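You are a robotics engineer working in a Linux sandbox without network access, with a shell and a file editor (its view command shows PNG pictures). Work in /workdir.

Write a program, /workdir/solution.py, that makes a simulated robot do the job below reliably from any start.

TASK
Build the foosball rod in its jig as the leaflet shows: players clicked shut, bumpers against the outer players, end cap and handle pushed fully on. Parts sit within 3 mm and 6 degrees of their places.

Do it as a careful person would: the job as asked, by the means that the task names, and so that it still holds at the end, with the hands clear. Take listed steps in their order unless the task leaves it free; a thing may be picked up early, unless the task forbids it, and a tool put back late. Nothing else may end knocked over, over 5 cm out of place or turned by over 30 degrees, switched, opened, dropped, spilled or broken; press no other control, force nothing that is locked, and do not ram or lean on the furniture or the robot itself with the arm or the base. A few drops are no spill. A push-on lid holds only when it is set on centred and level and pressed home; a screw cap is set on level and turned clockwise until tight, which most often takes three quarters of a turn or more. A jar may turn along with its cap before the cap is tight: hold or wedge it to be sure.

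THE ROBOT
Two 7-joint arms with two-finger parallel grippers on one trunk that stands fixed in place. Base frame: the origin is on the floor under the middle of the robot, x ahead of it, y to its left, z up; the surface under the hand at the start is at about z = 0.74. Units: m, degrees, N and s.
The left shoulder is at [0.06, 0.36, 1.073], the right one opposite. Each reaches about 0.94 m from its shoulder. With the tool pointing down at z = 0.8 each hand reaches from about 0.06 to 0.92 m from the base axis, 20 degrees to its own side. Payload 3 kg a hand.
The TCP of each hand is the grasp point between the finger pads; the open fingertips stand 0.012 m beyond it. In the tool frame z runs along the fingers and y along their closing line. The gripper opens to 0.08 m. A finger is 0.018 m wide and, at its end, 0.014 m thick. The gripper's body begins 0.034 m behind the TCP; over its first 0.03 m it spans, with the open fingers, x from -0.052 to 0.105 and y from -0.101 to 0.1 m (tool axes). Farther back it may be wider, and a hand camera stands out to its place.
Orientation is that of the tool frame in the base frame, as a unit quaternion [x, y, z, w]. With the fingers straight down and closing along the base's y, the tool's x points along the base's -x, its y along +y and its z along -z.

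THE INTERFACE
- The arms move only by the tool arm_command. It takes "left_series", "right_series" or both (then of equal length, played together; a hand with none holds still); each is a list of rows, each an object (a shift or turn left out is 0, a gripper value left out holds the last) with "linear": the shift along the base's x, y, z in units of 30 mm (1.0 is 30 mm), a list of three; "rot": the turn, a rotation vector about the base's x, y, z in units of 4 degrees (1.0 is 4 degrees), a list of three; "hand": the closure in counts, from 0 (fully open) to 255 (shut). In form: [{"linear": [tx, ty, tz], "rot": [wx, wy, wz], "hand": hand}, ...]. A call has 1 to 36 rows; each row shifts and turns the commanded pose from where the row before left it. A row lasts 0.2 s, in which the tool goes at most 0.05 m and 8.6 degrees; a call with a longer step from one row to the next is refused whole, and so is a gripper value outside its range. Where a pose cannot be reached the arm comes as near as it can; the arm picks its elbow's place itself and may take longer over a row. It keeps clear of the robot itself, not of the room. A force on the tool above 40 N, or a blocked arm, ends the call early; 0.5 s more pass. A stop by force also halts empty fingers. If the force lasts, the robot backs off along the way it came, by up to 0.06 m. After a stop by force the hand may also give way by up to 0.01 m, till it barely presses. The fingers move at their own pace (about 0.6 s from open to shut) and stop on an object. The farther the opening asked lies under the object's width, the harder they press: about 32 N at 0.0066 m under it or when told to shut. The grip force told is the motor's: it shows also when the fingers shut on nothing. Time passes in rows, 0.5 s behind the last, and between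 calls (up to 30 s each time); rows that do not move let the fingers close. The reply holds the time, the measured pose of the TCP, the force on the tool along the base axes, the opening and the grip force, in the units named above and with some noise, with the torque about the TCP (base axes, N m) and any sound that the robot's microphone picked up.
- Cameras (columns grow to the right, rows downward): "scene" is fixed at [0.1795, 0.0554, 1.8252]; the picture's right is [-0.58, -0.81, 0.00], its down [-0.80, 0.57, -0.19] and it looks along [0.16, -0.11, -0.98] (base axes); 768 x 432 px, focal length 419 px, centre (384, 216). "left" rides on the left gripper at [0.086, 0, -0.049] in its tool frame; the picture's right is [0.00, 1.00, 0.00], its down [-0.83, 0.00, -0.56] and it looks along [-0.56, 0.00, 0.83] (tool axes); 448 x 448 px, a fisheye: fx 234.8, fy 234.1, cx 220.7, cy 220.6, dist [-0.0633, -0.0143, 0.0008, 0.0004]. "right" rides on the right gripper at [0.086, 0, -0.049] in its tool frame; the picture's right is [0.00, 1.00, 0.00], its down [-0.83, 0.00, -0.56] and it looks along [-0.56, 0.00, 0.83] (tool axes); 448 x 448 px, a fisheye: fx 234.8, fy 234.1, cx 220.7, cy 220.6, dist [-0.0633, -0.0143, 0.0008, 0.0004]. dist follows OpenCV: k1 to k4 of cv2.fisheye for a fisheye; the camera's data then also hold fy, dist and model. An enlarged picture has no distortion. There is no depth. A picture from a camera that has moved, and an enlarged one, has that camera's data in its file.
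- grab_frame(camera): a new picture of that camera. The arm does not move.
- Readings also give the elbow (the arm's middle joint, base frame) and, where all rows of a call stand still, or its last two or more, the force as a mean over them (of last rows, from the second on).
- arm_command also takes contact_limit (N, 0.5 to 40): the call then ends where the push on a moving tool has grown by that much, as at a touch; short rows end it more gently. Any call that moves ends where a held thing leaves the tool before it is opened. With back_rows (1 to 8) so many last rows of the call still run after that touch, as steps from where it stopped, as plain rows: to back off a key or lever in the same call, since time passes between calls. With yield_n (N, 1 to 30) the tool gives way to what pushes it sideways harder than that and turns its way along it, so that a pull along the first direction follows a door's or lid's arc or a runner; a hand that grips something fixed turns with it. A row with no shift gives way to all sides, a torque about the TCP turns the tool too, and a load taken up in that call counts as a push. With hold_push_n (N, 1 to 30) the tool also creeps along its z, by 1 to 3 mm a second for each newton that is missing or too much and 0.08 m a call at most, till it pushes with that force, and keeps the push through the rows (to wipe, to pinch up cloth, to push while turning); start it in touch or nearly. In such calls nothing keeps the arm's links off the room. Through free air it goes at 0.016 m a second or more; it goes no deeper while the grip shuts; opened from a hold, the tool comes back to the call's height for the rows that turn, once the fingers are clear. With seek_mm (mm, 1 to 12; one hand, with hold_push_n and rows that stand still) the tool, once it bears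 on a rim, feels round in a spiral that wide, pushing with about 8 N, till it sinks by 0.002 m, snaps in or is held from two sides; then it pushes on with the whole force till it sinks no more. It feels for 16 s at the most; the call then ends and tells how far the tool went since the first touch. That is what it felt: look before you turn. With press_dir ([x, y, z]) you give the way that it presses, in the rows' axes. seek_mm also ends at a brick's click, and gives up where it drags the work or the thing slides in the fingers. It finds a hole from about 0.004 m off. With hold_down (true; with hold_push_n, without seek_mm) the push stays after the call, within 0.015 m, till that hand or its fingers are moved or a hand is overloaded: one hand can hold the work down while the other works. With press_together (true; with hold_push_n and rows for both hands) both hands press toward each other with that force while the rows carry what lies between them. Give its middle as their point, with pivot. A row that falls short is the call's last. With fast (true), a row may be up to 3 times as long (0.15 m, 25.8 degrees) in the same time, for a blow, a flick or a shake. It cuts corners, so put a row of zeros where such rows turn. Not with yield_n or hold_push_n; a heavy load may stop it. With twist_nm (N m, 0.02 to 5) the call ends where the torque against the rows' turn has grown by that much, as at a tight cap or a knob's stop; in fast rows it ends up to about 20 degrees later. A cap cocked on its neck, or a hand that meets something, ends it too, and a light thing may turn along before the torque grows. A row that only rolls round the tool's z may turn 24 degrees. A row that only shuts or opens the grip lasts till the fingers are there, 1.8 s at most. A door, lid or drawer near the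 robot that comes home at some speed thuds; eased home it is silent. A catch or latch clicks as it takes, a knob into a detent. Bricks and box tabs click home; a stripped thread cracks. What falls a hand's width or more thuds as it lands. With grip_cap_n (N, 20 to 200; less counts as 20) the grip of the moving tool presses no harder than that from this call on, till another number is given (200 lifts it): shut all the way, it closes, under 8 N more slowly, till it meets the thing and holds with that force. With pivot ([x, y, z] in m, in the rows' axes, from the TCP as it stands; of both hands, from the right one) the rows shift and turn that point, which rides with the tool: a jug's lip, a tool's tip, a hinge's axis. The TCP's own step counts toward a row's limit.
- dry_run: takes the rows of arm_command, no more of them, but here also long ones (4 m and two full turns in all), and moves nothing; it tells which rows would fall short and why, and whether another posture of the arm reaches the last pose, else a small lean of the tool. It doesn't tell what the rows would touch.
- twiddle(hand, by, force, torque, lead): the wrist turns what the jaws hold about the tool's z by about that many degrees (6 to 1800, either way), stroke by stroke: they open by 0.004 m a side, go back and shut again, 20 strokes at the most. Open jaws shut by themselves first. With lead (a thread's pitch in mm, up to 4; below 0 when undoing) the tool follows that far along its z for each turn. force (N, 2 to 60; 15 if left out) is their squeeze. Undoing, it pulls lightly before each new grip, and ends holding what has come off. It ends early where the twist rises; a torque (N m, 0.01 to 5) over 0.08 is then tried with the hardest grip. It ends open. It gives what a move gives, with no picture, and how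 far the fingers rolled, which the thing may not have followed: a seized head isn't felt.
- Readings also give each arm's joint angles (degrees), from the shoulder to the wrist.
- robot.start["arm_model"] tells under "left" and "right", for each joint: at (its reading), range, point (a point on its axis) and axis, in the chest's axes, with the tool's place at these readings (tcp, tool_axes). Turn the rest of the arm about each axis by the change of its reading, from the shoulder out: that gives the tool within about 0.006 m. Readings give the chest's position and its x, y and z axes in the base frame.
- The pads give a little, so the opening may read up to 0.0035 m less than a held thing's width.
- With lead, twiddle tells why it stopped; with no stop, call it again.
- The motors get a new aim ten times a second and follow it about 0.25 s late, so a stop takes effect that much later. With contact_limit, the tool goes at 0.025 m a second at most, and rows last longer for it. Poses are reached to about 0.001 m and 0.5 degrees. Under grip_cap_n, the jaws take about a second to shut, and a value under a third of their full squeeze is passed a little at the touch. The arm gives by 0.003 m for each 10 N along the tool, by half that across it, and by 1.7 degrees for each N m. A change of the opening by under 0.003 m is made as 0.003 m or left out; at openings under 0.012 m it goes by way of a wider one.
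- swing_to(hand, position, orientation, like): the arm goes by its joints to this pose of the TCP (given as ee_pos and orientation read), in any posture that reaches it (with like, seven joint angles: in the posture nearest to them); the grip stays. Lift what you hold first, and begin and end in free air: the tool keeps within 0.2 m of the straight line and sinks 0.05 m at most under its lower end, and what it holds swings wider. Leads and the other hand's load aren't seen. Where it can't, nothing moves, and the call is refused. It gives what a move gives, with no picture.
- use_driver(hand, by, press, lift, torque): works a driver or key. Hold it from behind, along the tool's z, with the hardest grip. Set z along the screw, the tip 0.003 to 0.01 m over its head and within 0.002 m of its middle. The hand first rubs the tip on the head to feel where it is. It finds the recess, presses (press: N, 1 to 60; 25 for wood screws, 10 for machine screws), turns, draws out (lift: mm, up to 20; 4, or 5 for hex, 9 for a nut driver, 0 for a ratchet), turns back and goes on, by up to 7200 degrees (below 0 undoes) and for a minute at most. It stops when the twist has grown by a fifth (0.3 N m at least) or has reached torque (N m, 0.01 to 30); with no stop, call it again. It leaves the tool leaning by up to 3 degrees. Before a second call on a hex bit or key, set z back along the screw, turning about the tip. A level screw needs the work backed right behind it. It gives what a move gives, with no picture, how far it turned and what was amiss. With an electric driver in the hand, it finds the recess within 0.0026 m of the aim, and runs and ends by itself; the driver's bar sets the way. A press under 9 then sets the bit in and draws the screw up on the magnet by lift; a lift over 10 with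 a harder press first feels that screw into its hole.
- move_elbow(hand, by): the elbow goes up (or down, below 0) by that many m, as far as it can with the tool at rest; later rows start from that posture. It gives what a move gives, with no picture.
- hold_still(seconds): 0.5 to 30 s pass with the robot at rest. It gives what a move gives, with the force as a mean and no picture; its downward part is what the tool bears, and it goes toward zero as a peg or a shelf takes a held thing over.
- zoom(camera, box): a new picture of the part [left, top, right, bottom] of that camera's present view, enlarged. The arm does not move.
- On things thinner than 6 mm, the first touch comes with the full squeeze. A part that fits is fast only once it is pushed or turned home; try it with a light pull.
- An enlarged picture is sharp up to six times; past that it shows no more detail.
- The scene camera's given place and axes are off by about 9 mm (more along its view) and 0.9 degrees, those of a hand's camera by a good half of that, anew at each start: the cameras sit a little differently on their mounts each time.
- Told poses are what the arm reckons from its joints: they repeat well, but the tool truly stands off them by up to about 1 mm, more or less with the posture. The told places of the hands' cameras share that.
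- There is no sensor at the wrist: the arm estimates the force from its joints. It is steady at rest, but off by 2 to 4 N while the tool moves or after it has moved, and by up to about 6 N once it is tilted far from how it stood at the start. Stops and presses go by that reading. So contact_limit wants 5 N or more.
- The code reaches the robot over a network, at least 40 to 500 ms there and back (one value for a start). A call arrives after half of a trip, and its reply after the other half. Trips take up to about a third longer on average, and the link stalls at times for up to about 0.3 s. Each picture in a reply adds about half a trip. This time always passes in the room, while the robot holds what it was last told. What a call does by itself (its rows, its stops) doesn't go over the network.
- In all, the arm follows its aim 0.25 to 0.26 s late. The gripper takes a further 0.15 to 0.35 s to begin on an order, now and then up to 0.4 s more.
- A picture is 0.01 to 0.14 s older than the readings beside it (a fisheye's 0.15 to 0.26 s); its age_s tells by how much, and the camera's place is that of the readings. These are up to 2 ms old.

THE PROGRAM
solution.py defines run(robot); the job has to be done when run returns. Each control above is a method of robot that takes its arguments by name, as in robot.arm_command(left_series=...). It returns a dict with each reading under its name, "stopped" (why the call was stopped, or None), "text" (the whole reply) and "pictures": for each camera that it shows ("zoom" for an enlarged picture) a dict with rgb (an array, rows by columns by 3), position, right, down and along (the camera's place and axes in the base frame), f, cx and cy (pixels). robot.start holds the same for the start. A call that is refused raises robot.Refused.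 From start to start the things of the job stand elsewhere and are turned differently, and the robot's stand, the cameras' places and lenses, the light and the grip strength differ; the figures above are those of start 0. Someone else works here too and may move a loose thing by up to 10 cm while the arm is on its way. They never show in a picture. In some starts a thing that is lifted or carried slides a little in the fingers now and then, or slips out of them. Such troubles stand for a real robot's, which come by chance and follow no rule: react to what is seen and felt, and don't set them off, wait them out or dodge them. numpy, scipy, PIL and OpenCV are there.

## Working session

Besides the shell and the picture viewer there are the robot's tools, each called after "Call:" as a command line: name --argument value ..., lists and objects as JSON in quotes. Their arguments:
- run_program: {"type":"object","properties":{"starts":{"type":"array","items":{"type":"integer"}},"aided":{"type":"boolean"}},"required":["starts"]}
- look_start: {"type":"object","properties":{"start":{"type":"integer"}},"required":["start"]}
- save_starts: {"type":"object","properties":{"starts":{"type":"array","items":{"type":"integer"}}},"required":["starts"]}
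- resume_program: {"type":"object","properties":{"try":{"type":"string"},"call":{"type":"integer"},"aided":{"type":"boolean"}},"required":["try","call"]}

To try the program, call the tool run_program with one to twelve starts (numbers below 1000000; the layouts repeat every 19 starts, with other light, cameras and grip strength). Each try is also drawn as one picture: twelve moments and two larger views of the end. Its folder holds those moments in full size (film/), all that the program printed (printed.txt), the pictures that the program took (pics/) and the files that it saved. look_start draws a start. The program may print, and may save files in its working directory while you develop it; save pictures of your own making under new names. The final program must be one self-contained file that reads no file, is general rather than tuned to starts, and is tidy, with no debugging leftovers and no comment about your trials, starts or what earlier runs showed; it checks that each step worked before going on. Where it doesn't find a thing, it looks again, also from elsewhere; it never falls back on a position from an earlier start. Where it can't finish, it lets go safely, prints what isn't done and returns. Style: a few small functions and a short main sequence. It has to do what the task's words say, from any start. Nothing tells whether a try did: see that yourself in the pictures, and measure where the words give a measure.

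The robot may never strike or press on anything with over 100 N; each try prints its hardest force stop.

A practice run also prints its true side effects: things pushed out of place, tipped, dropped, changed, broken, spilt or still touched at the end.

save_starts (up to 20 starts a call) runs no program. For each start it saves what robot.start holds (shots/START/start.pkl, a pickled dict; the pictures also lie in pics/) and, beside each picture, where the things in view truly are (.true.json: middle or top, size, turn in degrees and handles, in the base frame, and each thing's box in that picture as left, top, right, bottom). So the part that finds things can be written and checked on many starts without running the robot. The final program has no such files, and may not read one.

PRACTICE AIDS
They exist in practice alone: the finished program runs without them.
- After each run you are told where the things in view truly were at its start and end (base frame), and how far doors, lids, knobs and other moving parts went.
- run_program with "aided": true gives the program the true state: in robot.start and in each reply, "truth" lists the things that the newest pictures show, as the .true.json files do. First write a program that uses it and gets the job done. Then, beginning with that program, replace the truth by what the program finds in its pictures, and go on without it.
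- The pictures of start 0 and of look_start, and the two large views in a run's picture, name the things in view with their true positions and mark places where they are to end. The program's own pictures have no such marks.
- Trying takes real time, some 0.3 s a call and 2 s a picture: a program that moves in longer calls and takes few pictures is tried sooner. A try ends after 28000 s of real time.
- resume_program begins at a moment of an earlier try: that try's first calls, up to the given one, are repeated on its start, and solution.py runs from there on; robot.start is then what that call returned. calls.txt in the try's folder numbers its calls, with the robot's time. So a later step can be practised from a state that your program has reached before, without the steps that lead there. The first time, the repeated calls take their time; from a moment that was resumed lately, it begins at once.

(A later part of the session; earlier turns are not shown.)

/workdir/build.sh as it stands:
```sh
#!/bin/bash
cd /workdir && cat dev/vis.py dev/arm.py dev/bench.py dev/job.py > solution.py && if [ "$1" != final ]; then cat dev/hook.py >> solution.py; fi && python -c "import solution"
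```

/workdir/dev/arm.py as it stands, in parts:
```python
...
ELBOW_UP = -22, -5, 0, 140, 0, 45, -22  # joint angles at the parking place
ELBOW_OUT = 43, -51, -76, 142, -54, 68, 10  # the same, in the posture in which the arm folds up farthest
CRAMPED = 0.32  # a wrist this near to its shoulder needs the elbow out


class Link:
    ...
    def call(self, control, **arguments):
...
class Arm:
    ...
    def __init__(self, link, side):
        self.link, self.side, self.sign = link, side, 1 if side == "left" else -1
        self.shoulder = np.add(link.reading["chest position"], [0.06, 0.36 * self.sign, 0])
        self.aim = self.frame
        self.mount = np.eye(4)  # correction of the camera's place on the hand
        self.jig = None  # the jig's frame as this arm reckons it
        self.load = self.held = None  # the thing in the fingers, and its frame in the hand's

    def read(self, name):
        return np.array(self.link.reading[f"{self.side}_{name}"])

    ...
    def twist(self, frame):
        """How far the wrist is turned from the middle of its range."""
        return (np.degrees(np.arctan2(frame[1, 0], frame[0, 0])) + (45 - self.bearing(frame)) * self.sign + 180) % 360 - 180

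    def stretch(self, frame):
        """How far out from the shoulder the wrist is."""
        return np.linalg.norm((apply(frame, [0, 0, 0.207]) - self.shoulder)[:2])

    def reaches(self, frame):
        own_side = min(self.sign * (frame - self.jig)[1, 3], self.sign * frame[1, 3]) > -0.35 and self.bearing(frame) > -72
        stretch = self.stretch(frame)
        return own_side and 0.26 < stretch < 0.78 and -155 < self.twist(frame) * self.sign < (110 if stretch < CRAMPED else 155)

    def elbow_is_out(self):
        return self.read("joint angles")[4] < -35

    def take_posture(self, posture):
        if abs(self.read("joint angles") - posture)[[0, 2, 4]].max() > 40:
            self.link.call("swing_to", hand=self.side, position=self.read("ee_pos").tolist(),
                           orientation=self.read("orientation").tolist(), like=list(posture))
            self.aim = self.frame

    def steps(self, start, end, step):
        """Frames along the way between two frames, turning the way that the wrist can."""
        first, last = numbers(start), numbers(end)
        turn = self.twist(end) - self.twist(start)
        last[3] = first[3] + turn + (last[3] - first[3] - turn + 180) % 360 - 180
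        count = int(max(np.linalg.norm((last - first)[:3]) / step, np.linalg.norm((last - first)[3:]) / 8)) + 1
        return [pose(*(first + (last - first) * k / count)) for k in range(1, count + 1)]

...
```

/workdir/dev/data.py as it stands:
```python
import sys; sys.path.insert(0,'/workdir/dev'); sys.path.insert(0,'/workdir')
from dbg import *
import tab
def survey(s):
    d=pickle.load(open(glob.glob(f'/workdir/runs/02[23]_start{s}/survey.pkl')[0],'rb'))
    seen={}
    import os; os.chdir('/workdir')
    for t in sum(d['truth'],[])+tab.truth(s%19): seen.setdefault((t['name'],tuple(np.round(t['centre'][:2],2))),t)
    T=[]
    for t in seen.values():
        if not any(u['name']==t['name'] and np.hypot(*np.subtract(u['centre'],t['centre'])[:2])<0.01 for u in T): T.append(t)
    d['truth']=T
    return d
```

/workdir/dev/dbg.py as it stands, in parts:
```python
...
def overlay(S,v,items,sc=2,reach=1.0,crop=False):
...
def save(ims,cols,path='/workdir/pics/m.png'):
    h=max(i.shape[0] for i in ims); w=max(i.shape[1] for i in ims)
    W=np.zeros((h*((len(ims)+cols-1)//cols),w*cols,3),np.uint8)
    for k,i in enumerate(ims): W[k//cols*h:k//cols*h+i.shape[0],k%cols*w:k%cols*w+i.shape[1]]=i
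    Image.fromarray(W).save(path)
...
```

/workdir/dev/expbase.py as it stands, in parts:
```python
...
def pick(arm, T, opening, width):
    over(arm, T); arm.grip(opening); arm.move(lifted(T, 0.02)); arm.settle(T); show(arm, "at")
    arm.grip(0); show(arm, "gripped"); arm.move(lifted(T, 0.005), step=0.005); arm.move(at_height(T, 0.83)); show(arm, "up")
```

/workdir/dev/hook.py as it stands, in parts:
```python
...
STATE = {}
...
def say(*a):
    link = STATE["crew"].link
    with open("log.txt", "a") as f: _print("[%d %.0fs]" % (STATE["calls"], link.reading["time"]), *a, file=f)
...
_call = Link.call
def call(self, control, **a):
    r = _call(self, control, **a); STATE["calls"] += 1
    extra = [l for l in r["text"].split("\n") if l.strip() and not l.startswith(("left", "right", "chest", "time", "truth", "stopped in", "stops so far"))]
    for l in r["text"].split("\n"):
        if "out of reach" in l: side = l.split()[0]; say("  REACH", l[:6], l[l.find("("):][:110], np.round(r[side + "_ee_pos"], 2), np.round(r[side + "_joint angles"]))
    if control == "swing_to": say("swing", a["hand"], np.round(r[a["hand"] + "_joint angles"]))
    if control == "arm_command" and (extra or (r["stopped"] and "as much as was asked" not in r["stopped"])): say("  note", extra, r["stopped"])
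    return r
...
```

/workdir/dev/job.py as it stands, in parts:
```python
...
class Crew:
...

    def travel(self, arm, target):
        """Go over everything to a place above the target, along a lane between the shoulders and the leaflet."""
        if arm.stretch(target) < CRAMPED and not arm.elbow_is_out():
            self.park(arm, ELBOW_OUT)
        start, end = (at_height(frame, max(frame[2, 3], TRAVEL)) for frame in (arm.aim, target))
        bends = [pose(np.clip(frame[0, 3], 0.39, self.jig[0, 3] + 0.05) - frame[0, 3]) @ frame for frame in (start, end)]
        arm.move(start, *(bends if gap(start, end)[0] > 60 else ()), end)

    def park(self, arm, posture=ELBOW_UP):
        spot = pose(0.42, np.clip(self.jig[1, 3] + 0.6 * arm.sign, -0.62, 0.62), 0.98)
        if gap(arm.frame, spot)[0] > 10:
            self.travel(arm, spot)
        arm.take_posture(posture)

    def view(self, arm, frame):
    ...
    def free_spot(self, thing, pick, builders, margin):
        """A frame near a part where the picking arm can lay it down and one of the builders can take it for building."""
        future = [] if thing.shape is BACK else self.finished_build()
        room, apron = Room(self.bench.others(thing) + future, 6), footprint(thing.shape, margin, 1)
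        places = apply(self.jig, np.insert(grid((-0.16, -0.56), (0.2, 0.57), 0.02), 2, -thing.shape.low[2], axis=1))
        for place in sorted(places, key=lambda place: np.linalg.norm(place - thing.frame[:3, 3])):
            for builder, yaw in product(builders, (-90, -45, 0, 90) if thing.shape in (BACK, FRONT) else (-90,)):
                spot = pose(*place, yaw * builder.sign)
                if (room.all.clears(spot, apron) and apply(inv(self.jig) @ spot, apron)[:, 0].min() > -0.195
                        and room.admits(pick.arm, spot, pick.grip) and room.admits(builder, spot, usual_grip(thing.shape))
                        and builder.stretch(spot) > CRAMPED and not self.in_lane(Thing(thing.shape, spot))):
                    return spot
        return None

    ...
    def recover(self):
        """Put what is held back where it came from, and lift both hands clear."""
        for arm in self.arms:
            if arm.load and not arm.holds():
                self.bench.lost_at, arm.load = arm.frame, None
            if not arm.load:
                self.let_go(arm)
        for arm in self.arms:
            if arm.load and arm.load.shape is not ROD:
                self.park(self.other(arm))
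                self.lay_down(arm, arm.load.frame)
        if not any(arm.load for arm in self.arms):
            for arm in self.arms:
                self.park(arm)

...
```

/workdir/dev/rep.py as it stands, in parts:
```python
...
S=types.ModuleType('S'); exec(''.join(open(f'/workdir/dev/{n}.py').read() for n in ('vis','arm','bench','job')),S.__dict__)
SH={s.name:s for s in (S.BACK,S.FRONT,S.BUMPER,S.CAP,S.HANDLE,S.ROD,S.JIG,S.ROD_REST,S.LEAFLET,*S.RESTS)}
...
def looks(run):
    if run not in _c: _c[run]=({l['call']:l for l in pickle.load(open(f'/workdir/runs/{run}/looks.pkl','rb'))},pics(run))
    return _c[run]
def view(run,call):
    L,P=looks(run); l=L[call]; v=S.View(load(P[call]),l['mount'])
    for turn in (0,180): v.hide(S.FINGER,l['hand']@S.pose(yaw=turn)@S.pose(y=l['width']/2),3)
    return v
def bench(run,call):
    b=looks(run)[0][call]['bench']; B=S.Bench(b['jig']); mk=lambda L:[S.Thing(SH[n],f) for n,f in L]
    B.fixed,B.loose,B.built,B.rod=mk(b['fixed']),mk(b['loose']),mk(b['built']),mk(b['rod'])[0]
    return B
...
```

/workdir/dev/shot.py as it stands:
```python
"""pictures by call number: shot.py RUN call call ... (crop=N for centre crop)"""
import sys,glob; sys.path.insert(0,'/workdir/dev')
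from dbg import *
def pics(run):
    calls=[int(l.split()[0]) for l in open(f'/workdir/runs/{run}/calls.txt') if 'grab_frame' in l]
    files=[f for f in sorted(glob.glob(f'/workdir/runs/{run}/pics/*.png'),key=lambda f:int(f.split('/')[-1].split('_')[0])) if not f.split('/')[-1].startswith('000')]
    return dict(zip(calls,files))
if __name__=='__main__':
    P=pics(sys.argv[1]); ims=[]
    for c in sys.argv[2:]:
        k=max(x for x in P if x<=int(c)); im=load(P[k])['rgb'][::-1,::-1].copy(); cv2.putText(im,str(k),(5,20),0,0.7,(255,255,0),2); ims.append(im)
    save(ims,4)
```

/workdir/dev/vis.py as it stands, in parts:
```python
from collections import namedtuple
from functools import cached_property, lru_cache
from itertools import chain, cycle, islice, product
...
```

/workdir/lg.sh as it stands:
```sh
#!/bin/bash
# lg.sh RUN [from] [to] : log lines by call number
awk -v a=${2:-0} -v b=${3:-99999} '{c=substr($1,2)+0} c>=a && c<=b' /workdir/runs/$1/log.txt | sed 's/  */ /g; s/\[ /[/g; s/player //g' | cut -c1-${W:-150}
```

```bash
cd /workdir && cat > dev/sub.py <<'E'
A,B,J,V,H='dev/arm.py','dev/bench.py','dev/job.py','dev/vis.py','dev/hook.py'
def sub(f,a,b,n=1):
    s=open(f).read(); assert s.count(a)>=1,(f,a); assert n==0 or s.count(a)==n,(f,a,s.count(a)); open(f,'w').write(s.replace(a,b))
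E
python - <<'E'
exec(open('dev/sub.py').read())
sub(A,'''ELBOW_OUT = 43, -51, -76, 142, -54, 68, 10  # the same, in the posture in which the arm folds up farthest
CRAMPED = 0.32  # a wrist this near to its shoulder needs the elbow out
''','''ELBOW_IN = 75, 55, -105, 145, 58, 72, -70  # the same, in the posture in which the arm folds up farthest
CRAMPED = 0.335  # a wrist this near to its shoulder needs the elbow in
''')
sub(A,'''-155 < self.twist(frame) * self.sign < (110 if stretch < CRAMPED else 155)''','''(-95 if stretch < CRAMPED else -150) < self.twist(frame) * self.sign < 150''')
sub(A,'''    def elbow_is_out(self):
        return self.read("joint angles")[4] < -35

    def take_posture(self, posture):
''','''    def take_posture(self, posture):
''')
sub(A,'''like=list(posture))
            self.aim = self.frame
''','''like=list(posture))
            self.aim = self.frame
        self.posture = posture
''')
sub(A,'''        self.aim = self.frame
        self.mount''','''        self.aim, self.posture = self.frame, ELBOW_UP
        self.mount''')
sub(J,'''    def travel(self, arm, target):
        """Go over everything to a place above the target, along a lane between the shoulders and the leaflet."""
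        if arm.stretch(target) < CRAMPED and not arm.elbow_is_out():
            self.park(arm, ELBOW_OUT)
        start, end''','''    def fly(self, arm, target):
        """Go over everything to a place above the target, along a lane between the shoulders and the leaflet."""
        start, end''')
sub(J,'0.39, self.jig[0, 3] + 0.05','0.4, self.jig[0, 3] + 0.05')
sub(J,'''            self.travel(arm, spot)
        arm.take_posture(posture)
''','''            self.fly(arm, spot)
        arm.take_posture(posture)

    def travel(self, arm, target):
        """Go to a place above the target, in the posture that it needs."""
        posture = ELBOW_IN if arm.stretch(target) < CRAMPED else ELBOW_UP
        if posture != arm.posture:
            self.park(arm, posture)
        self.fly(arm, target)
''')
E
./build.sh
```

```text
(no output)
```

Call:
run_program --starts '[6]' --aided true

```text
start 6: the program ran to its end; ended at 1264 s after 818 calls; force stops 0; side effects: none; picture: runs/039_start6/film.png
truly, at the start (base frame, m): player back middle [0.264, -0.189, 0.748], turned 135.0 degrees; player back middle [0.369, 0.103, 0.748], turned -36.0 degrees; player back middle [0.366, 0.269, 0.748], turned 7.0 degrees; steel rod middle [0.527, -0.118, 0.768], turned 0.0 degrees; rubber bumper middle [0.462, 0.082, 0.757], turned 94.0 degrees; rubber bumper middle [0.425, -0.441, 0.757], turned 12.0 degrees; end cap middle [0.457, 0.169, 0.756], turned -86.0 degrees; striped player front middle [0.304, -0.623, 0.745], turned 97.0 degrees; striped player front middle [0.622, -0.411, 0.745], turned -164.0 degrees; striped player front middle [0.299, -0.352, 0.745], turned -103.0 degrees; rod handle middle [0.446, -0.541, 0.76], turned 103.0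 degrees; long parts rest middle [0.44, -0.509, 0.744], turned -78.0 degrees; short parts rest middle [0.46, 0.127, 0.744], turned -86.0 degrees; leaflet middle [0.691, -0.049, 0.873], turned -87.0 degrees; rod rest middle [0.528, -0.118, 0.754], turned -90.0 degrees
truly, at the end (base frame, m): player back middle [0.398, -0.279, 0.778], turned -90.0 degrees; player back middle [0.398, -0.15, 0.778], turned -90.0 degrees; player back middle [0.398, -0.021, 0.778], turned -90.0 degrees; steel rod middle [0.41, -0.149, 0.781], turned 0.0 degrees; rubber bumper middle [0.41, 0.006, 0.78], turned 0.0 degrees; rubber bumper middle [0.41, -0.306, 0.78], turned -180.0 degrees; end cap middle [0.41, 0.187, 0.78], turned 0.0 degrees; striped player front middle [0.398, -0.28, 0.787], turned -89.0 degrees; striped player front middle [0.398, -0.021, 0.787], turned -89.0 degrees; striped player front middle [0.398, -0.15, 0.787], turned -89.0 degrees; rod handle middle [0.411, -0.487, 0.781], turned 0.0 degrees; long parts rest middle [0.442, -0.509, 0.744], turned -78.0 degrees; short parts rest middle [0.46, 0.127, 0.744], turned -87.0 degrees
[108] player back: the robot refused swing_to: it found no way there; nothing moved
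[133] player back: the part has left the fingers
[179] making room for the rod: the part has left the fingers
[279] making room for the rod: the robot refused swing_to: it found no way there; nothing moved
[303] making room for the rod: the robot refused swing_to: it found no way there; nothing moved
[327] making room for the rod: the robot refused swing_to: it found no way there; nothing moved
[351] making room for the rod: the robot refused swing_to: it found no way there; nothing moved
[375] making room for the rod: the robot refused swing_to: it found no way there; nothing moved
[399] making room for the rod: the robot refused swing_to: it found no way there; nothing moved
[425] making room for the rod: the robot refused swing_to: it found no way there; nothing moved
[444] making room for the rod: the player front is no longer under the hand
[467] making room for the rod: the robot refused swing_to: it found no way there; nothing moved
[808] The foosball rod is built.
```

```bash
cd /workdir && W=170 ./lg.sh 039_start6 0 810 | grep -E "swing|REACH|note|take [a-z]+ [a-z\[]|PRINT|lay_down|STEP|RESULT|still" | grep -v "fit take" | head -90
```

```text
[0 0s] STEP finding the jig
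[17 30s] STEP finding the jig
[19 37s] swing right [63. 50. -103. 141. 54. 67. -75.]
[23 51s] swing right [-22. -10. -14. 145. -3. 46. -34.]
[33 64s] STEP finding the parts
[46 82s] STEP back
[46 82s] take back [-154. -47.6 0. -134.6 0. 0. ] left grip [2.5 0. ] open 46 slide [0. 0. 0.]
[67 115s] STEP back
[67 115s] take back [-32.7 262.9 0. 54.2 0. 0. ] right grip [2.5 0. ] open 46 slide [0. 0. 0.]
[69 122s] swing left [-15. -23. 1. 158. 1. 45. -15.]
[92 150s] STEP back
[92 150s] take back [-44.2 430.5 0. 97.1 0. 0. ] left grip [2.5 180. ] open 46 slide [0. 0. 0.]
[94 159s] swing left [92. 68. -110. 152. 63. 80. -61.]
[108 178s] PRINT back: the robot refused swing_to: it found no way there; nothing moved
[111 182s] lay_down back [-43.2 429.7 0. 96.9 0. 0. ]
[121 202s] swing left [-15. -23. 1. 158. 0. 46. -14.]
[121 202s] take back [-43.3 430.8 0. 96.7 0. 0. ] left grip [2.5 180. ] open 46 slide [0. 0. 0.]
[122 207s] swing left [95. 62. -111. 152. 58. 75. -58.]
[133 224s] note ['heard: thud'] stopped in row 14 (left hand): the held thing left the tool; the commanded pose is now the measured one
[133 224s] PRINT back: the part has left the fingers
[140 235s] swing left [-15. -23. 1. 158. 0. 46. -14.]
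[143 239s] take back [14.4 587.9 0. 166.1 0. 0. ] left grip [2.5 180. ] open 39 slide [0. 0. 0.]
[166 271s] STEP making room for the rod
[166 271s] take handle [35.1 -392.1 20. 101.3 0. 0. ] right grip [0. 0.] open 46 slide [0. 0. 0.]
[179 290s] note [] stopped in row 2 (right hand): the held thing left the tool; the commanded pose is now the measured one
[179 290s] PRINT making room for the rod: the part has left the fingers
[189 304s] take handle [35.9 -391.4 20. 101.8 0. 0. ] right grip [0. 0.] open 46 slide [0. 0. 0.]
[200 319s] lay_down handle [120. -400. 15. 89.8 0. 0. ]
[208 329s] take end cap [48.4 318.5 15.5 -88.1 0. 0. ] left grip [0. 0.] open 37 slide [0. 0. 0.]
[221 348s] lay_down end cap [-20. 380. 10.5 -90.2 0. 0. ]
[228 358s] take bumper [54.1 231.8 17. -90.4 0. 0. ] left grip [0. 90.] open 38 slide [0. 0. 0.]
[238 371s] lay_down bumper [-120. 240. 12. -90.2 0. 0. ]
[245 381s] take bumper [15.2 -291. 17. 103.9 0. 0. ] right grip [-2. 0.] open 40 slide [0. 0. 0.]
[247 388s] swing left [-15. -23. 1. 158. 1. 46. -15.]
[257 401s] lay_down bumper [-60. -380. 12. 89.8 0. 0. ]
[264 410s] take front [-100. -204.3 0. -12.7 0. 0. ] right grip [32. 0.] open 27 slide [0. 0. 0.]
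[266 419s] swing right [63. 50. -103. 141. 54. 67. -75.]
[278 432s] lay_down front [-120. 40. 0. 89.8 0. 0. ]
[279 435s] PRINT making room for the rod: the robot refused swing_to: it found no way there; nothing moved
[282 439s] lay_down front [-99.9 -204.2 0. -12.8 0. 0. ]
[291 457s] swing right [-27. -10. -9. 145. -3. 45. -34.]
[291 457s] take front [-100.2 -204.1 0. -12.9 0. 0. ] right grip [32. 0.] open 34 slide [0. 0. 0.]
[292 461s] swing right [63. 50. -103. 140. 54. 67. -75.]
[302 473s] lay_down front [-120. 40. 0. 89.8 0. 0. ]
[303 476s] PRINT making room for the rod: the robot refused swing_to: it found no way there; nothing moved
[306 480s] lay_down front [-99.3 -203.6 0. -12.7 0. 0. ]
[315 498s] swing right [-27. -10. -9. 145. -2. 45. -34.]
[315 498s] take front [-100. -203.4 0. -12. 0. 0. ] right grip [32. 0.] open 27 slide [0. 0. 0.]
[316 502s] swing right [63. 50. -103. 141. 54. 67. -75.]
[326 514s] lay_down front [-20. -420. 0. -90.2 0. 0. ]
[327 517s] PRINT making room for the rod: the robot refused swing_to: it found no way there; nothing moved
[330 521s] lay_down front [-100.5 -202.9 0. -11.9 0. 0. ]
[339 539s] swing right [-23. -10. -13. 145. -3. 46. -34.]
[339 539s] take front [-100.9 -203.8 0. -10.1 0. 0. ] right grip [32. 0.] open 27 slide [0. 0. 0.]
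[340 544s] swing right [63. 50. -103. 141. 54. 67. -75.]
[350 556s] lay_down front [-120. 40. 0. 89.8 0. 0. ]
[351 560s] PRINT making room for the rod: the robot refused swing_to: it found no way there; nothing moved
[354 563s] lay_down front [-99.6 -203.8 0. -9.9 0. 0. ]
[363 581s] swing right [-26. -11. -10. 145. -3. 45. -34.]
[363 581s] take front [-100.4 -204.9 0. -9.5 0. 0. ] right grip [32. 0.] open 27 slide [0. 0. 0.]
[364 586s] swing right [63. 50. -104. 141. 54. 66. -75.]
[374 598s] lay_down front [-120. 40. 0. 89.8 0. 0. ]
[375 602s] PRINT making room for the rod: the robot refused swing_to: it found no way there; nothing moved
[378 604s] lay_down front [-99.7 -204. 0. -9.2 0. 0. ]
[387 622s] swing right [-28. -10. -8. 145. -2. 46. -34.]
[387 622s] take front [-100.2 -204.8 0. -8.7 0. 0. ] right grip [32. 0.] open 27 slide [0. 0. 0.]
[388 627s] swing right [63. 50. -103. 140. 53. 67. -75.]
[398 639s] lay_down front [-20. -420. 0. -90.2 0. 0. ]
[399 642s] PRINT making room for the rod: the robot refused swing_to: it found no way there; nothing moved
[402 645s] lay_down front [-99.8 -204.1 0. -8.5 0. 0. ]
[412 664s] swing right [-27. -10. -9. 145. -2. 45. -35.]
[412 664s] take front [-99.6 -204.6 0. -8.2 0. 0. ] right grip [32. 0.] open 27 slide [0. 0. 0.]
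[413 669s] swing right [63. 49. -103. 141. 54. 67. -75.]
[424 682s] lay_down front [-20. -420. 0. -90.2 0. 0. ]
[425 685s] PRINT making room for the rod: the robot refused swing_to: it found no way there; nothing moved
[428 688s] lay_down front [-99. -204.2 0. -8.1 0. 0. ]
[438 707s] swing right [-22. -11. -14. 145. -3. 45. -34.]
[438 707s] take front [-99.8 -203.8 0. -7.7 0. 0. ] right grip [32. 0.] open 27 slide [0. 0. 0.]
[439 711s] swing right [63. 50. -103. 141. 54. 67. -75.]
[444 718s] PRINT making room for the rod: the front is no longer under the hand
[452 730s] swing right [-28. -10. -8. 145. -2. 45. -34.]
[453 734s] swing right [63. 50. -103. 141. 54. 67. -75.]
[456 739s] take front [-120.7 -270.1 0. -6.1 0. 0. ] right grip [32. 0.] open 34 slide [0. 0. 0.]
[466 754s] lay_down front [-20. -440. 0. 89.8 0. 0. ]
[467 758s] PRINT making room for the rod: the robot refused swing_to: it found no way there; nothing moved
[470 761s] lay_down front [-120.6 -270.1 0. -6.1 0. 0. ]
[479 782s] swing right [-26. -10. -10. 145. -2. 46. -34.]
[479 782s] take front [-121.8 -269.8 0. -6. 0. 0. ] right grip [32. 0.] open 27 slide [0. 0. 0.]
[480 787s] swing right [63. 50. -103. 140. 54. 67. -75.]
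[491 800s] lay_down front [-20. -440. 0. 89.8 0. 0. ]
```

```bash
cd /workdir && python - <<'E'
exec(open('dev/sub.py').read())
s=open(A).read(); a=s.index('    def take_posture'); b=s.index('    def steps')
s=s[:a]+'''    def take_posture(self, posture):
        """Swing an empty arm into a posture, if the robot finds a way. The hand ends where it is."""
        with suppress(Mishap):
            if abs(self.read("joint angles") - posture)[[0, 2, 4]].max() > 40:
                self.link.call("swing_to", hand=self.side, position=self.read("ee_pos").tolist(),
                               orientation=self.read("orientation").tolist(), like=list(posture))
            self.aim, self.posture = self.frame, posture

'''+s[b:]
open(A,'w').write(s)
sub(A,'(-95 if stretch < CRAMPED else -150)','(-95 if stretch < CRAMPED else -115)')
sub(A,'self.sign < 150','self.sign < 155')
sub(V,'from functools','from contextlib import suppress\nfrom functools')
sub(J,'if posture != arm.posture:','if posture != arm.posture and not arm.load:')
sub(J,'''        arm.take_posture(posture)
''','''        if not arm.load:
            arm.take_posture(posture)
''')
sub(J,'and builder.stretch(spot) > CRAMPED and','and min(builder.stretch(spot), pick.arm.stretch(spot)) > CRAMPED and')
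sub(H,'''    r = _call(self, control, **a); STATE["calls"] += 1
''','''    try: r = _call(self, control, **a)
    except Mishap as m: say("  REFUSED", m); raise
    STATE["calls"] += 1
''')
E
./build.sh;  python dev/plan.py 2>&1 | grep '!!!' | cut -c1-260
```

```text
(no output)
```

Call:
run_program --starts '[12,2,9,17]' --aided true

```text
start 12: the program ran to its end; ended at 946 s after 595 calls; force stops 0; side effects: none; picture: runs/040_start12/film.png
truly, at the start (base frame, m): player back middle [0.352, 0.152, 0.748], turned 31.0 degrees; player back middle [0.44, 0.152, 0.748], turned 164.0 degrees; player back middle [0.477, 0.3, 0.748], turned -34.0 degrees; steel rod middle [0.587, -0.181, 0.768], turned -2.0 degrees; rubber bumper middle [0.507, 0.085, 0.757], turned 93.0 degrees; rubber bumper middle [0.477, -0.446, 0.757], turned -4.0 degrees; end cap middle [0.502, 0.172, 0.756], turned -87.0 degrees; striped player front middle [0.683, -0.455, 0.745], turned -38.0 degrees; striped player front middle [0.34, -0.367, 0.745], turned 64.0 degrees; striped player front middle [0.349, -0.523, 0.745], turned -157.0 degrees; rod handle middle [0.471, -0.548, 0.76], turned 87.0 degrees; short parts rest middle [0.505, 0.13, 0.744], turned -87.0 degrees; rod rest middle [0.587, -0.181, 0.754], turned -92.0 degrees; long parts rest middle [0.473, -0.516, 0.744], turned -94.0 degrees; leaflet middle [0.801, -0.151, 0.873], turned -110.0 degrees; lid middle [0.92, 0.39, 0.893], turned -80.0 degrees
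truly, at the end (base frame, m): player back middle [0.448, -0.15, 0.778], turned -90.0 degrees; player back middle [0.448, -0.28, 0.778], turned -90.0 degrees; player back middle [0.447, -0.021, 0.778], turned -90.0 degrees; steel rod middle [0.459, -0.15, 0.781], turned 0.0 degrees; rubber bumper middle [0.459, 0.005, 0.78], turned -180.0 degrees; rubber bumper middle [0.46, -0.306, 0.78], turned 0.0 degrees; end cap middle [0.459, 0.186, 0.78], turned 0.0 degrees; striped player front middle [0.448, -0.15, 0.787], turned -90.0 degrees; striped player front middle [0.447, -0.021, 0.787], turned -90.0 degrees; striped player front middle [0.448, -0.28, 0.787], turned -89.0 degrees; rod handle middle [0.46, -0.487, 0.781], turned 180.0 degrees; long parts rest middle [0.472, -0.516, 0.744], turned -94.0 degrees; short parts rest middle [0.504, 0.13, 0.744], turned -87.0 degrees
[462] end cap and handle: the handle is not seen in the fingers
[505] end cap and handle: the handle is not seen in the fingers
[594] The foosball rod is built.

start 2: the program ran to its end; ended at 729 s after 480 calls; force stops 0; side effects: none; picture: runs/040_start2/film.png
truly, at the start (base frame, m): player back middle [0.334, -0.019, 0.748], turned 43.0 degrees; player back middle [0.352, 0.1, 0.748], turned -82.0 degrees; player back middle [0.366, 0.19, 0.748], turned 30.0 degrees; steel rod middle [0.624, -0.26, 0.768], turned 3.0 degrees; rubber bumper middle [0.518, 0.07, 0.757], turned 95.0 degrees; rubber bumper middle [0.467, -0.442, 0.757], turned 10.0 degrees; end cap middle [0.511, 0.157, 0.756], turned -85.0 degrees; striped player front middle [0.339, -0.433, 0.745], turned 121.0 degrees; striped player front middle [0.364, -0.519, 0.745], turned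 -92.0 degrees; striped player front middle [0.458, -0.688, 0.745], turned -5.0 degrees; rod handle middle [0.486, -0.543, 0.76], turned 101.0 degrees; short parts rest middle [0.515, 0.115, 0.744], turned -85.0 degrees; long parts rest middle [0.48, -0.511, 0.744], turned -80.0 degrees; rod rest middle [0.625, -0.26, 0.754], turned -87.0 degrees; leaflet middle [0.8, -0.22, 0.873], turned -90.0 degrees
truly, at the end (base frame, m): player back middle [0.448, -0.329, 0.778], turned -90.0 degrees; player back middle [0.448, -0.2, 0.778], turned -90.0 degrees; player back middle [0.448, -0.071, 0.778], turned -90.0 degrees; steel rod middle [0.46, -0.2, 0.781], turned 0.0 degrees; rubber bumper middle [0.46, -0.045, 0.78], turned 180.0 degrees; rubber bumper middle [0.46, -0.356, 0.78], turned 0.0 degrees; end cap middle [0.461, 0.136, 0.78], turned 180.0 degrees; striped player front middle [0.448, -0.07, 0.787], turned -90.0 degrees; striped player front middle [0.448, -0.2, 0.787], turned -90.0 degrees; striped player front middle [0.448, -0.33, 0.787], turned -89.0 degrees; rod handle middle [0.46, -0.538, 0.781], turned 0.0 degrees; long parts rest middle [0.48, -0.511, 0.744], turned -80.0 degrees; short parts rest middle [0.514, 0.115, 0.744], turned -86.0 degrees
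[227] player front: the player front is no longer under the hand
[479] The foosball rod is built.

start 9: the program ran to its end; ended at 771 s after 466 calls; force stops 0; side effects: none; picture: runs/040_start9/film.png
truly, at the start (base frame, m): player back middle [0.363, 0.112, 0.748], turned -150.0 degrees; player back middle [0.432, 0.319, 0.748], turned 62.0 degrees; player back middle [0.29, 0.11, 0.748], turned 2.0 degrees; steel rod middle [0.568, -0.051, 0.768], turned -1.0 degrees; rubber bumper middle [0.451, 0.107, 0.757], turned 83.0 degrees; rubber bumper middle [0.584, -0.452, 0.757], turned -27.0 degrees; end cap middle [0.463, 0.193, 0.756], turned -97.0 degrees; striped player front middle [0.348, -0.386, 0.745], turned 147.0 degrees; striped player front middle [0.324, -0.189, 0.745], turned 23.0 degrees; striped player front middle [0.448, -0.588, 0.745], turned 1.0 degrees; rod handle middle [0.538, -0.544, 0.76], turned 64.0 degrees; leaflet middle [0.793, -0.252, 0.873], turned -103.0 degrees; short parts rest middle [0.457, 0.152, 0.744], turned -97.0 degrees; rod rest middle [0.569, -0.051, 0.754], turned -91.0 degrees; long parts rest middle [0.553, -0.515, 0.744], turned -117.0 degrees; lid middle [0.92, 0.39, 0.893], turned -80.0 degrees
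truly, at the end (base frame, m): player back middle [0.448, -0.28, 0.778], turned -90.0 degrees; player back middle [0.448, -0.021, 0.778], turned -90.0 degrees; player back middle [0.448, -0.15, 0.778], turned -90.0 degrees; steel rod middle [0.46, -0.149, 0.781], turned 0.0 degrees; rubber bumper middle [0.46, 0.005, 0.78], turned 0.0 degrees; rubber bumper middle [0.46, -0.306, 0.78], turned 0.0 degrees; end cap middle [0.46, 0.186, 0.78], turned 180.0 degrees; striped player front middle [0.448, -0.15, 0.787], turned -90.0 degrees; striped player front middle [0.448, -0.021, 0.787], turned -90.0 degrees; striped player front middle [0.448, -0.279, 0.787], turned -91.0 degrees; rod handle middle [0.46, -0.487, 0.781], turned 1.0 degrees; long parts rest middle [0.553, -0.515, 0.744], turned -117.0 degrees; short parts rest middle [0.458, 0.152, 0.744], turned -97.0 degrees
[465] The foosball rod is built.

start 17: the program ran to its end; ended at 733 s after 496 calls; force stops 0; side effects: none; picture: runs/040_start17/film.png
truly, at the start (base frame, m): player back middle [0.436, -0.017, 0.748], turned 45.0 degrees; player back middle [0.442, 0.297, 0.748], turned 60.0 degrees; player back middle [0.506, 0.119, 0.748], turned -116.0 degrees; steel rod middle [0.68, -0.188, 0.768], turned -1.0 degrees; rubber bumper middle [0.624, 0.132, 0.757], turned 96.0 degrees; rubber bumper middle [0.605, -0.409, 0.757], turned 5.0 degrees; end cap middle [0.615, 0.218, 0.756], turned -84.0 degrees; striped player front middle [0.427, -0.294, 0.745], turned 81.0 degrees; striped player front middle [0.45, -0.396, 0.745], turned -47.0 degrees; striped player front middle [0.516, -0.538, 0.745], turned -29.0 degrees; rod handle middle [0.615, -0.511, 0.76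], turned 97.0 degrees; short parts rest middle [0.62, 0.177, 0.744], turned -84.0 degrees; rod rest middle [0.681, -0.188, 0.754], turned -91.0 degrees; long parts rest middle [0.612, -0.479, 0.744], turned -85.0 degrees
truly, at the end (base frame, m): player back middle [0.547, -0.28, 0.778], turned -90.0 degrees; player back middle [0.548, -0.021, 0.778], turned -90.0 degrees; player back middle [0.548, -0.15, 0.778], turned -90.0 degrees; steel rod middle [0.56, -0.149, 0.781], turned 0.0 degrees; rubber bumper middle [0.56, 0.005, 0.78], turned 0.0 degrees; rubber bumper middle [0.56, -0.306, 0.78], turned 0.0 degrees; end cap middle [0.56, 0.186, 0.78], turned 180.0 degrees; striped player front middle [0.548, -0.021, 0.787], turned -90.0 degrees; striped player front middle [0.548, -0.15, 0.787], turned -90.0 degrees; striped player front middle [0.547, -0.279, 0.787], turned -91.0 degrees; rod handle middle [0.56, -0.487, 0.781], turned 180.0 degrees; long parts rest middle [0.613, -0.479, 0.744], turned -85.0 degrees; short parts rest middle [0.62, 0.177, 0.744], turned -84.0 degrees
[495] The foosball rod is built.
```

```bash
cd /workdir; grep -hE "REACH|REFUSED|RESULT|still_on" runs/040_*/log.txt | cut -c1-110 | head -20; W=170 ./lg.sh 040_start12 435 560 | head -60
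```

```text
[477 755s] still_on end cap True [  0. 336.  41.]
[481 762s] still_on handle False [   0. -337.   41.]
[520 823s] still_on end cap True [  0. 336.  41.]
[524 830s] still_on handle False [   0. -337.   41.]
[586 933s] still_on end cap True [  0. 336.  41.]
[595 945s] RESULT 11 worst 1.5 clicks 4 [(-337, 'handle', 0, 41), (-156, 'bumper', 0, 40), (-130, 'back', -12,
[488 724s] still_on end cap True [  0. 336.  41.]
[496 733s] RESULT 11 worst 1.4 clicks 4 [(-337, 'handle', 0, 41), (-156, 'bumper', 0, 40), (-130, 'back', -13,
[472 719s] still_on end cap True [  0. 336.  41.]
[480 728s] RESULT 11 worst 1.1 clicks 4 [(-338, 'handle', 0, 41), (-156, 'bumper', 0, 40), (-130, 'front', -12
[458 761s] still_on end cap True [  0. 336.  41.]
[466 771s] RESULT 11 worst 1.1 clicks 4 [(-337, 'handle', 0, 41), (-156, 'bumper', 0, 40), (-130, 'back', -12,
[438 692s] take handle [80.4 -460.8 15. 90.5 0. 0. ] right grip [0. 0.] open 46 slide [0. 0. 0.]
[444 702s] fit take handle d [-0.1 0. 0. -0.2 0. 0. ] share 0.51 err [0.1 -0.8 0. ] yaw 0.3 tilt 90
[446 705s] feel 8 False r left [0.2 -0.2 0. ] F [1.3 1.8 0.3]
[454 718s] fit hold_rod rod d [-0.6 0. 0. -0.1 0. 0. ] share 0.57 err [-1.6 -1.1 0. ] yaw -0.1 tilt 90
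[459 724s] feel 8 False l left [0. 0.3 -0.7] F [0.9 -2. -0.1]
[462 727s] fit look_at_load handle d [-1.2 0.2 -0.2 -0.1 -0.5 0. ] share 0.28 err [-0.6 -1.2 0. ] yaw 1.0 tilt 90
[462 727s] fit look_at_load handle d [4.7 0.1 -0.1 -0.1 -0.5 -0. ] share 0.30 err [-0.5 -1.3 0.1] yaw 1.1 tilt 90
[462 727s] fit look_at_load handle d [-7. 0.2 -0.3 -0.1 -0.6 0. ] share 0.27 err [-0.6 -1. -0.1] yaw 1.1 tilt 90
[462 727s] PRINT end cap and handle: the handle is not seen in the fingers
[462 727s] recover 
[466 735s] lay_down handle [80.5 -460.4 15. 90.4 0. 0. ]
[469 741s] feel 6 False r left [-0.1 -0.1 -0.2] F [1. 2. -0.2]
[477 755s] still_on end cap True [0. 336. 41.]
[481 762s] still_on handle False [0. -337. 41.]
[481 762s] take handle [84.8 -461.5 15. 89.8 0. 0. ] right grip [0. 0.] open 46 slide [0. 0. 0.]
[486 770s] fit take handle d [-0.5 0.4 0. -0.2 0. 0. ] share 0.48 err [-0.3 -2.2 1. ] yaw 0.5 tilt 90
[491 776s] feel 8 False r left [-0.2 0.4 -0.2] F [1.3 0.9 2.6]
[499 788s] fit hold_rod rod d [-0.4 0. 0. 0. 0. 0. ] share 0.57 err [-0.4 -1.1 0. ] yaw -0.1 tilt 90
[502 792s] feel 8 False l left [-0.2 0.1 0.1] F [0.5 -1.5 -1.2]
[505 795s] fit look_at_load handle d [0.1 0. -0.1 -0. -1.1 0. ] share 0.27 err [-0.4 -1.4 -0.3] yaw 0.8 tilt 90
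[505 795s] fit look_at_load handle d [5.9 -0. -0.3 -0. -0.6 -0. ] share 0.28 err [-0.4 -1.6 -0.5] yaw 0.8 tilt 90
[505 795s] fit look_at_load handle d [-5.7 0. -0.2 -0. -1.4 0. ] share 0.26 err [-0.5 -1.2 -0.4] yaw 0.8 tilt 90
[505 795s] PRINT end cap and handle: the handle is not seen in the fingers
[505 795s] recover 
[509 803s] lay_down handle [85.2 -461.7 15. 90.6 0. 0. ]
[512 809s] feel 6 False r left [-0.5 -0.6 0.7] F [1.4 1.7 -0.9]
[520 823s] still_on end cap True [0. 336. 41.]
[524 830s] still_on handle False [0. -337. 41.]
[524 830s] take handle [88.1 -461.1 15. 90.9 0. 0. ] right grip [0. 0.] open 39 slide [0. 0. 0.]
[529 838s] fit take handle d [-0.1 -0.3 0. -0.2 0. 0. ] share 0.50 err [0.8 -0.7 0. ] yaw 0.6 tilt 90
[531 841s] feel 8 False r left [-0. 0. -0.4] F [-0.1 1.5 1.8]
[539 853s] fit hold_rod rod d [-0.1 0.2 0. 0.2 0. 0. ] share 0.61 err [-1.1 -0.9 0. ] yaw 0.1 tilt 90
[542 857s] feel 8 False l left [-0.3 0.6 0. ] F [0. -3.7 -0.7]
[546 861s] fit look_at_load handle d [-0.8 -0.1 -0.4 -0.2 -0.9 0. ] share 0.32 err [-0.2 -1.9 0.1] yaw 0.4 tilt 90
[546 861s] fit look_at_load handle d [5.2 -0. -0.4 -0.1 -0.9 0. ] share 0.31 err [-0.3 -1.9 0.1] yaw 0.5 tilt 90
[546 861s] fit look_at_load handle d [-6.6 -0. -0.4 -0.1 -1. 0. ] share 0.29 err [-0.3 -1.7 0.1] yaw 0.5 tilt 90
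[546 861s] fit thread rod d [0. 0. 0. -0. 0. 0.] share 0.00 err [0.4 -2.3 1. ] yaw -0.1 tilt 90
[548 865s] feel 10 False r left [0.6 -0.4 0.3] F [0.9 -0.7 0.4]
[549 868s] feel 10 False r left [-1. -0.2 -0.3] F [0.9 -5.7 0.2]
[555 877s] press_home end cap
[559 883s] feel 8 False l left [0.3 0.2 -0.6] F [-1.6 -1. -1.6]
[560 885s] feel 8 False l left [0. 0.5 -0.6] F [-0.5 -1. -1. ]
```

```bash
cd /workdir && python dev/shot.py 040_start12 458 462 505 548; cat dev/dbg.py
```

```text
import numpy as np, cv2, json, glob, pickle
from PIL import Image
def load(path):
    d=json.load(open(path.replace('.png','.json'))); d['rgb']=np.array(Image.open(path).convert('RGB')); return d
def overlay(S,v,items,sc=2,reach=1.0,crop=False):
    im=cv2.resize(v.lens['rgb'],None,fx=sc,fy=sc,interpolation=cv2.INTER_CUBIC); U=[]
    for shape,T in items:
        pl=S.inv(v.frame)@T
        p,n,s,t=v.borders(shape,pl,reach*S.MM)[:4]
        u=v.project(S.apply(pl,p)); e=abs(((u-s)*n).sum(1)); U.append(u)
        for uu,tt,ee in zip(u,t,e):
            cv2.circle(im,tuple(np.round(((uu+.5)*sc-.5)*16).astype(int)),10,(0,0,255) if tt>.4 and ee<1.2 else (255,0,0),-1,cv2.LINE_AA,4)
    if crop:
        U=np.vstack(U); c=(U.min(0)+U.max(0))/2*sc; h=(np.ptp(U,axis=0).max()/2+12)*sc
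        im=cv2.resize(cv2.getRectSubPix(im,(int(2*h),int(2*h)),tuple(c)),(crop,crop),interpolation=cv2.INTER_AREA)
    return im
def save(ims,cols,path='/workdir/pics/m.png'):
    h=max(i.shape[0] for i in ims); w=max(i.shape[1] for i in ims)
    W=np.zeros((h*((len(ims)+cols-1)//cols),w*cols,3),np.uint8)
    for k,i in enumerate(ims): W[k//cols*h:k//cols*h+i.shape[0],k%cols*w:k%cols*w+i.shape[1]]=i
    Image.fromarray(W).save(path)
def six(T):
    from scipy.spatial.transform import Rotation
    return np.round(np.r_[T[:3,3]*1000,Rotation.from_matrix(T[:3,:3]).as_euler('ZYX',degrees=True)],2)
np.set_printoptions(suppress=True,linewidth=160)
```

```bash
cd /workdir && python - <<'E'
import sys; sys.path.insert(0,'dev')
from rep import *
ims=[]
for run,c in (('040_start12',462),('040_start2',None),('040_start9',None)):
    L=looks(run)[0]
    for name in ('handle','end cap'):
        cc=[k for k,l in L.items() if l['who']=='look_at_load' and l['load'][0]==name][0]
        l=L[cc]; v=view(run,cc); sh=SH[name]; F=l['hand']@l['load'][1]
        im=overlay(S,v,[(sh,F),(S.ROD,l['jig']@S.AXIS)],sc=1.25)[::-1,::-1].copy(); ims.append(im)
save(ims[::2]+ims[1::2],3)
E
```

```text
(no output)
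```

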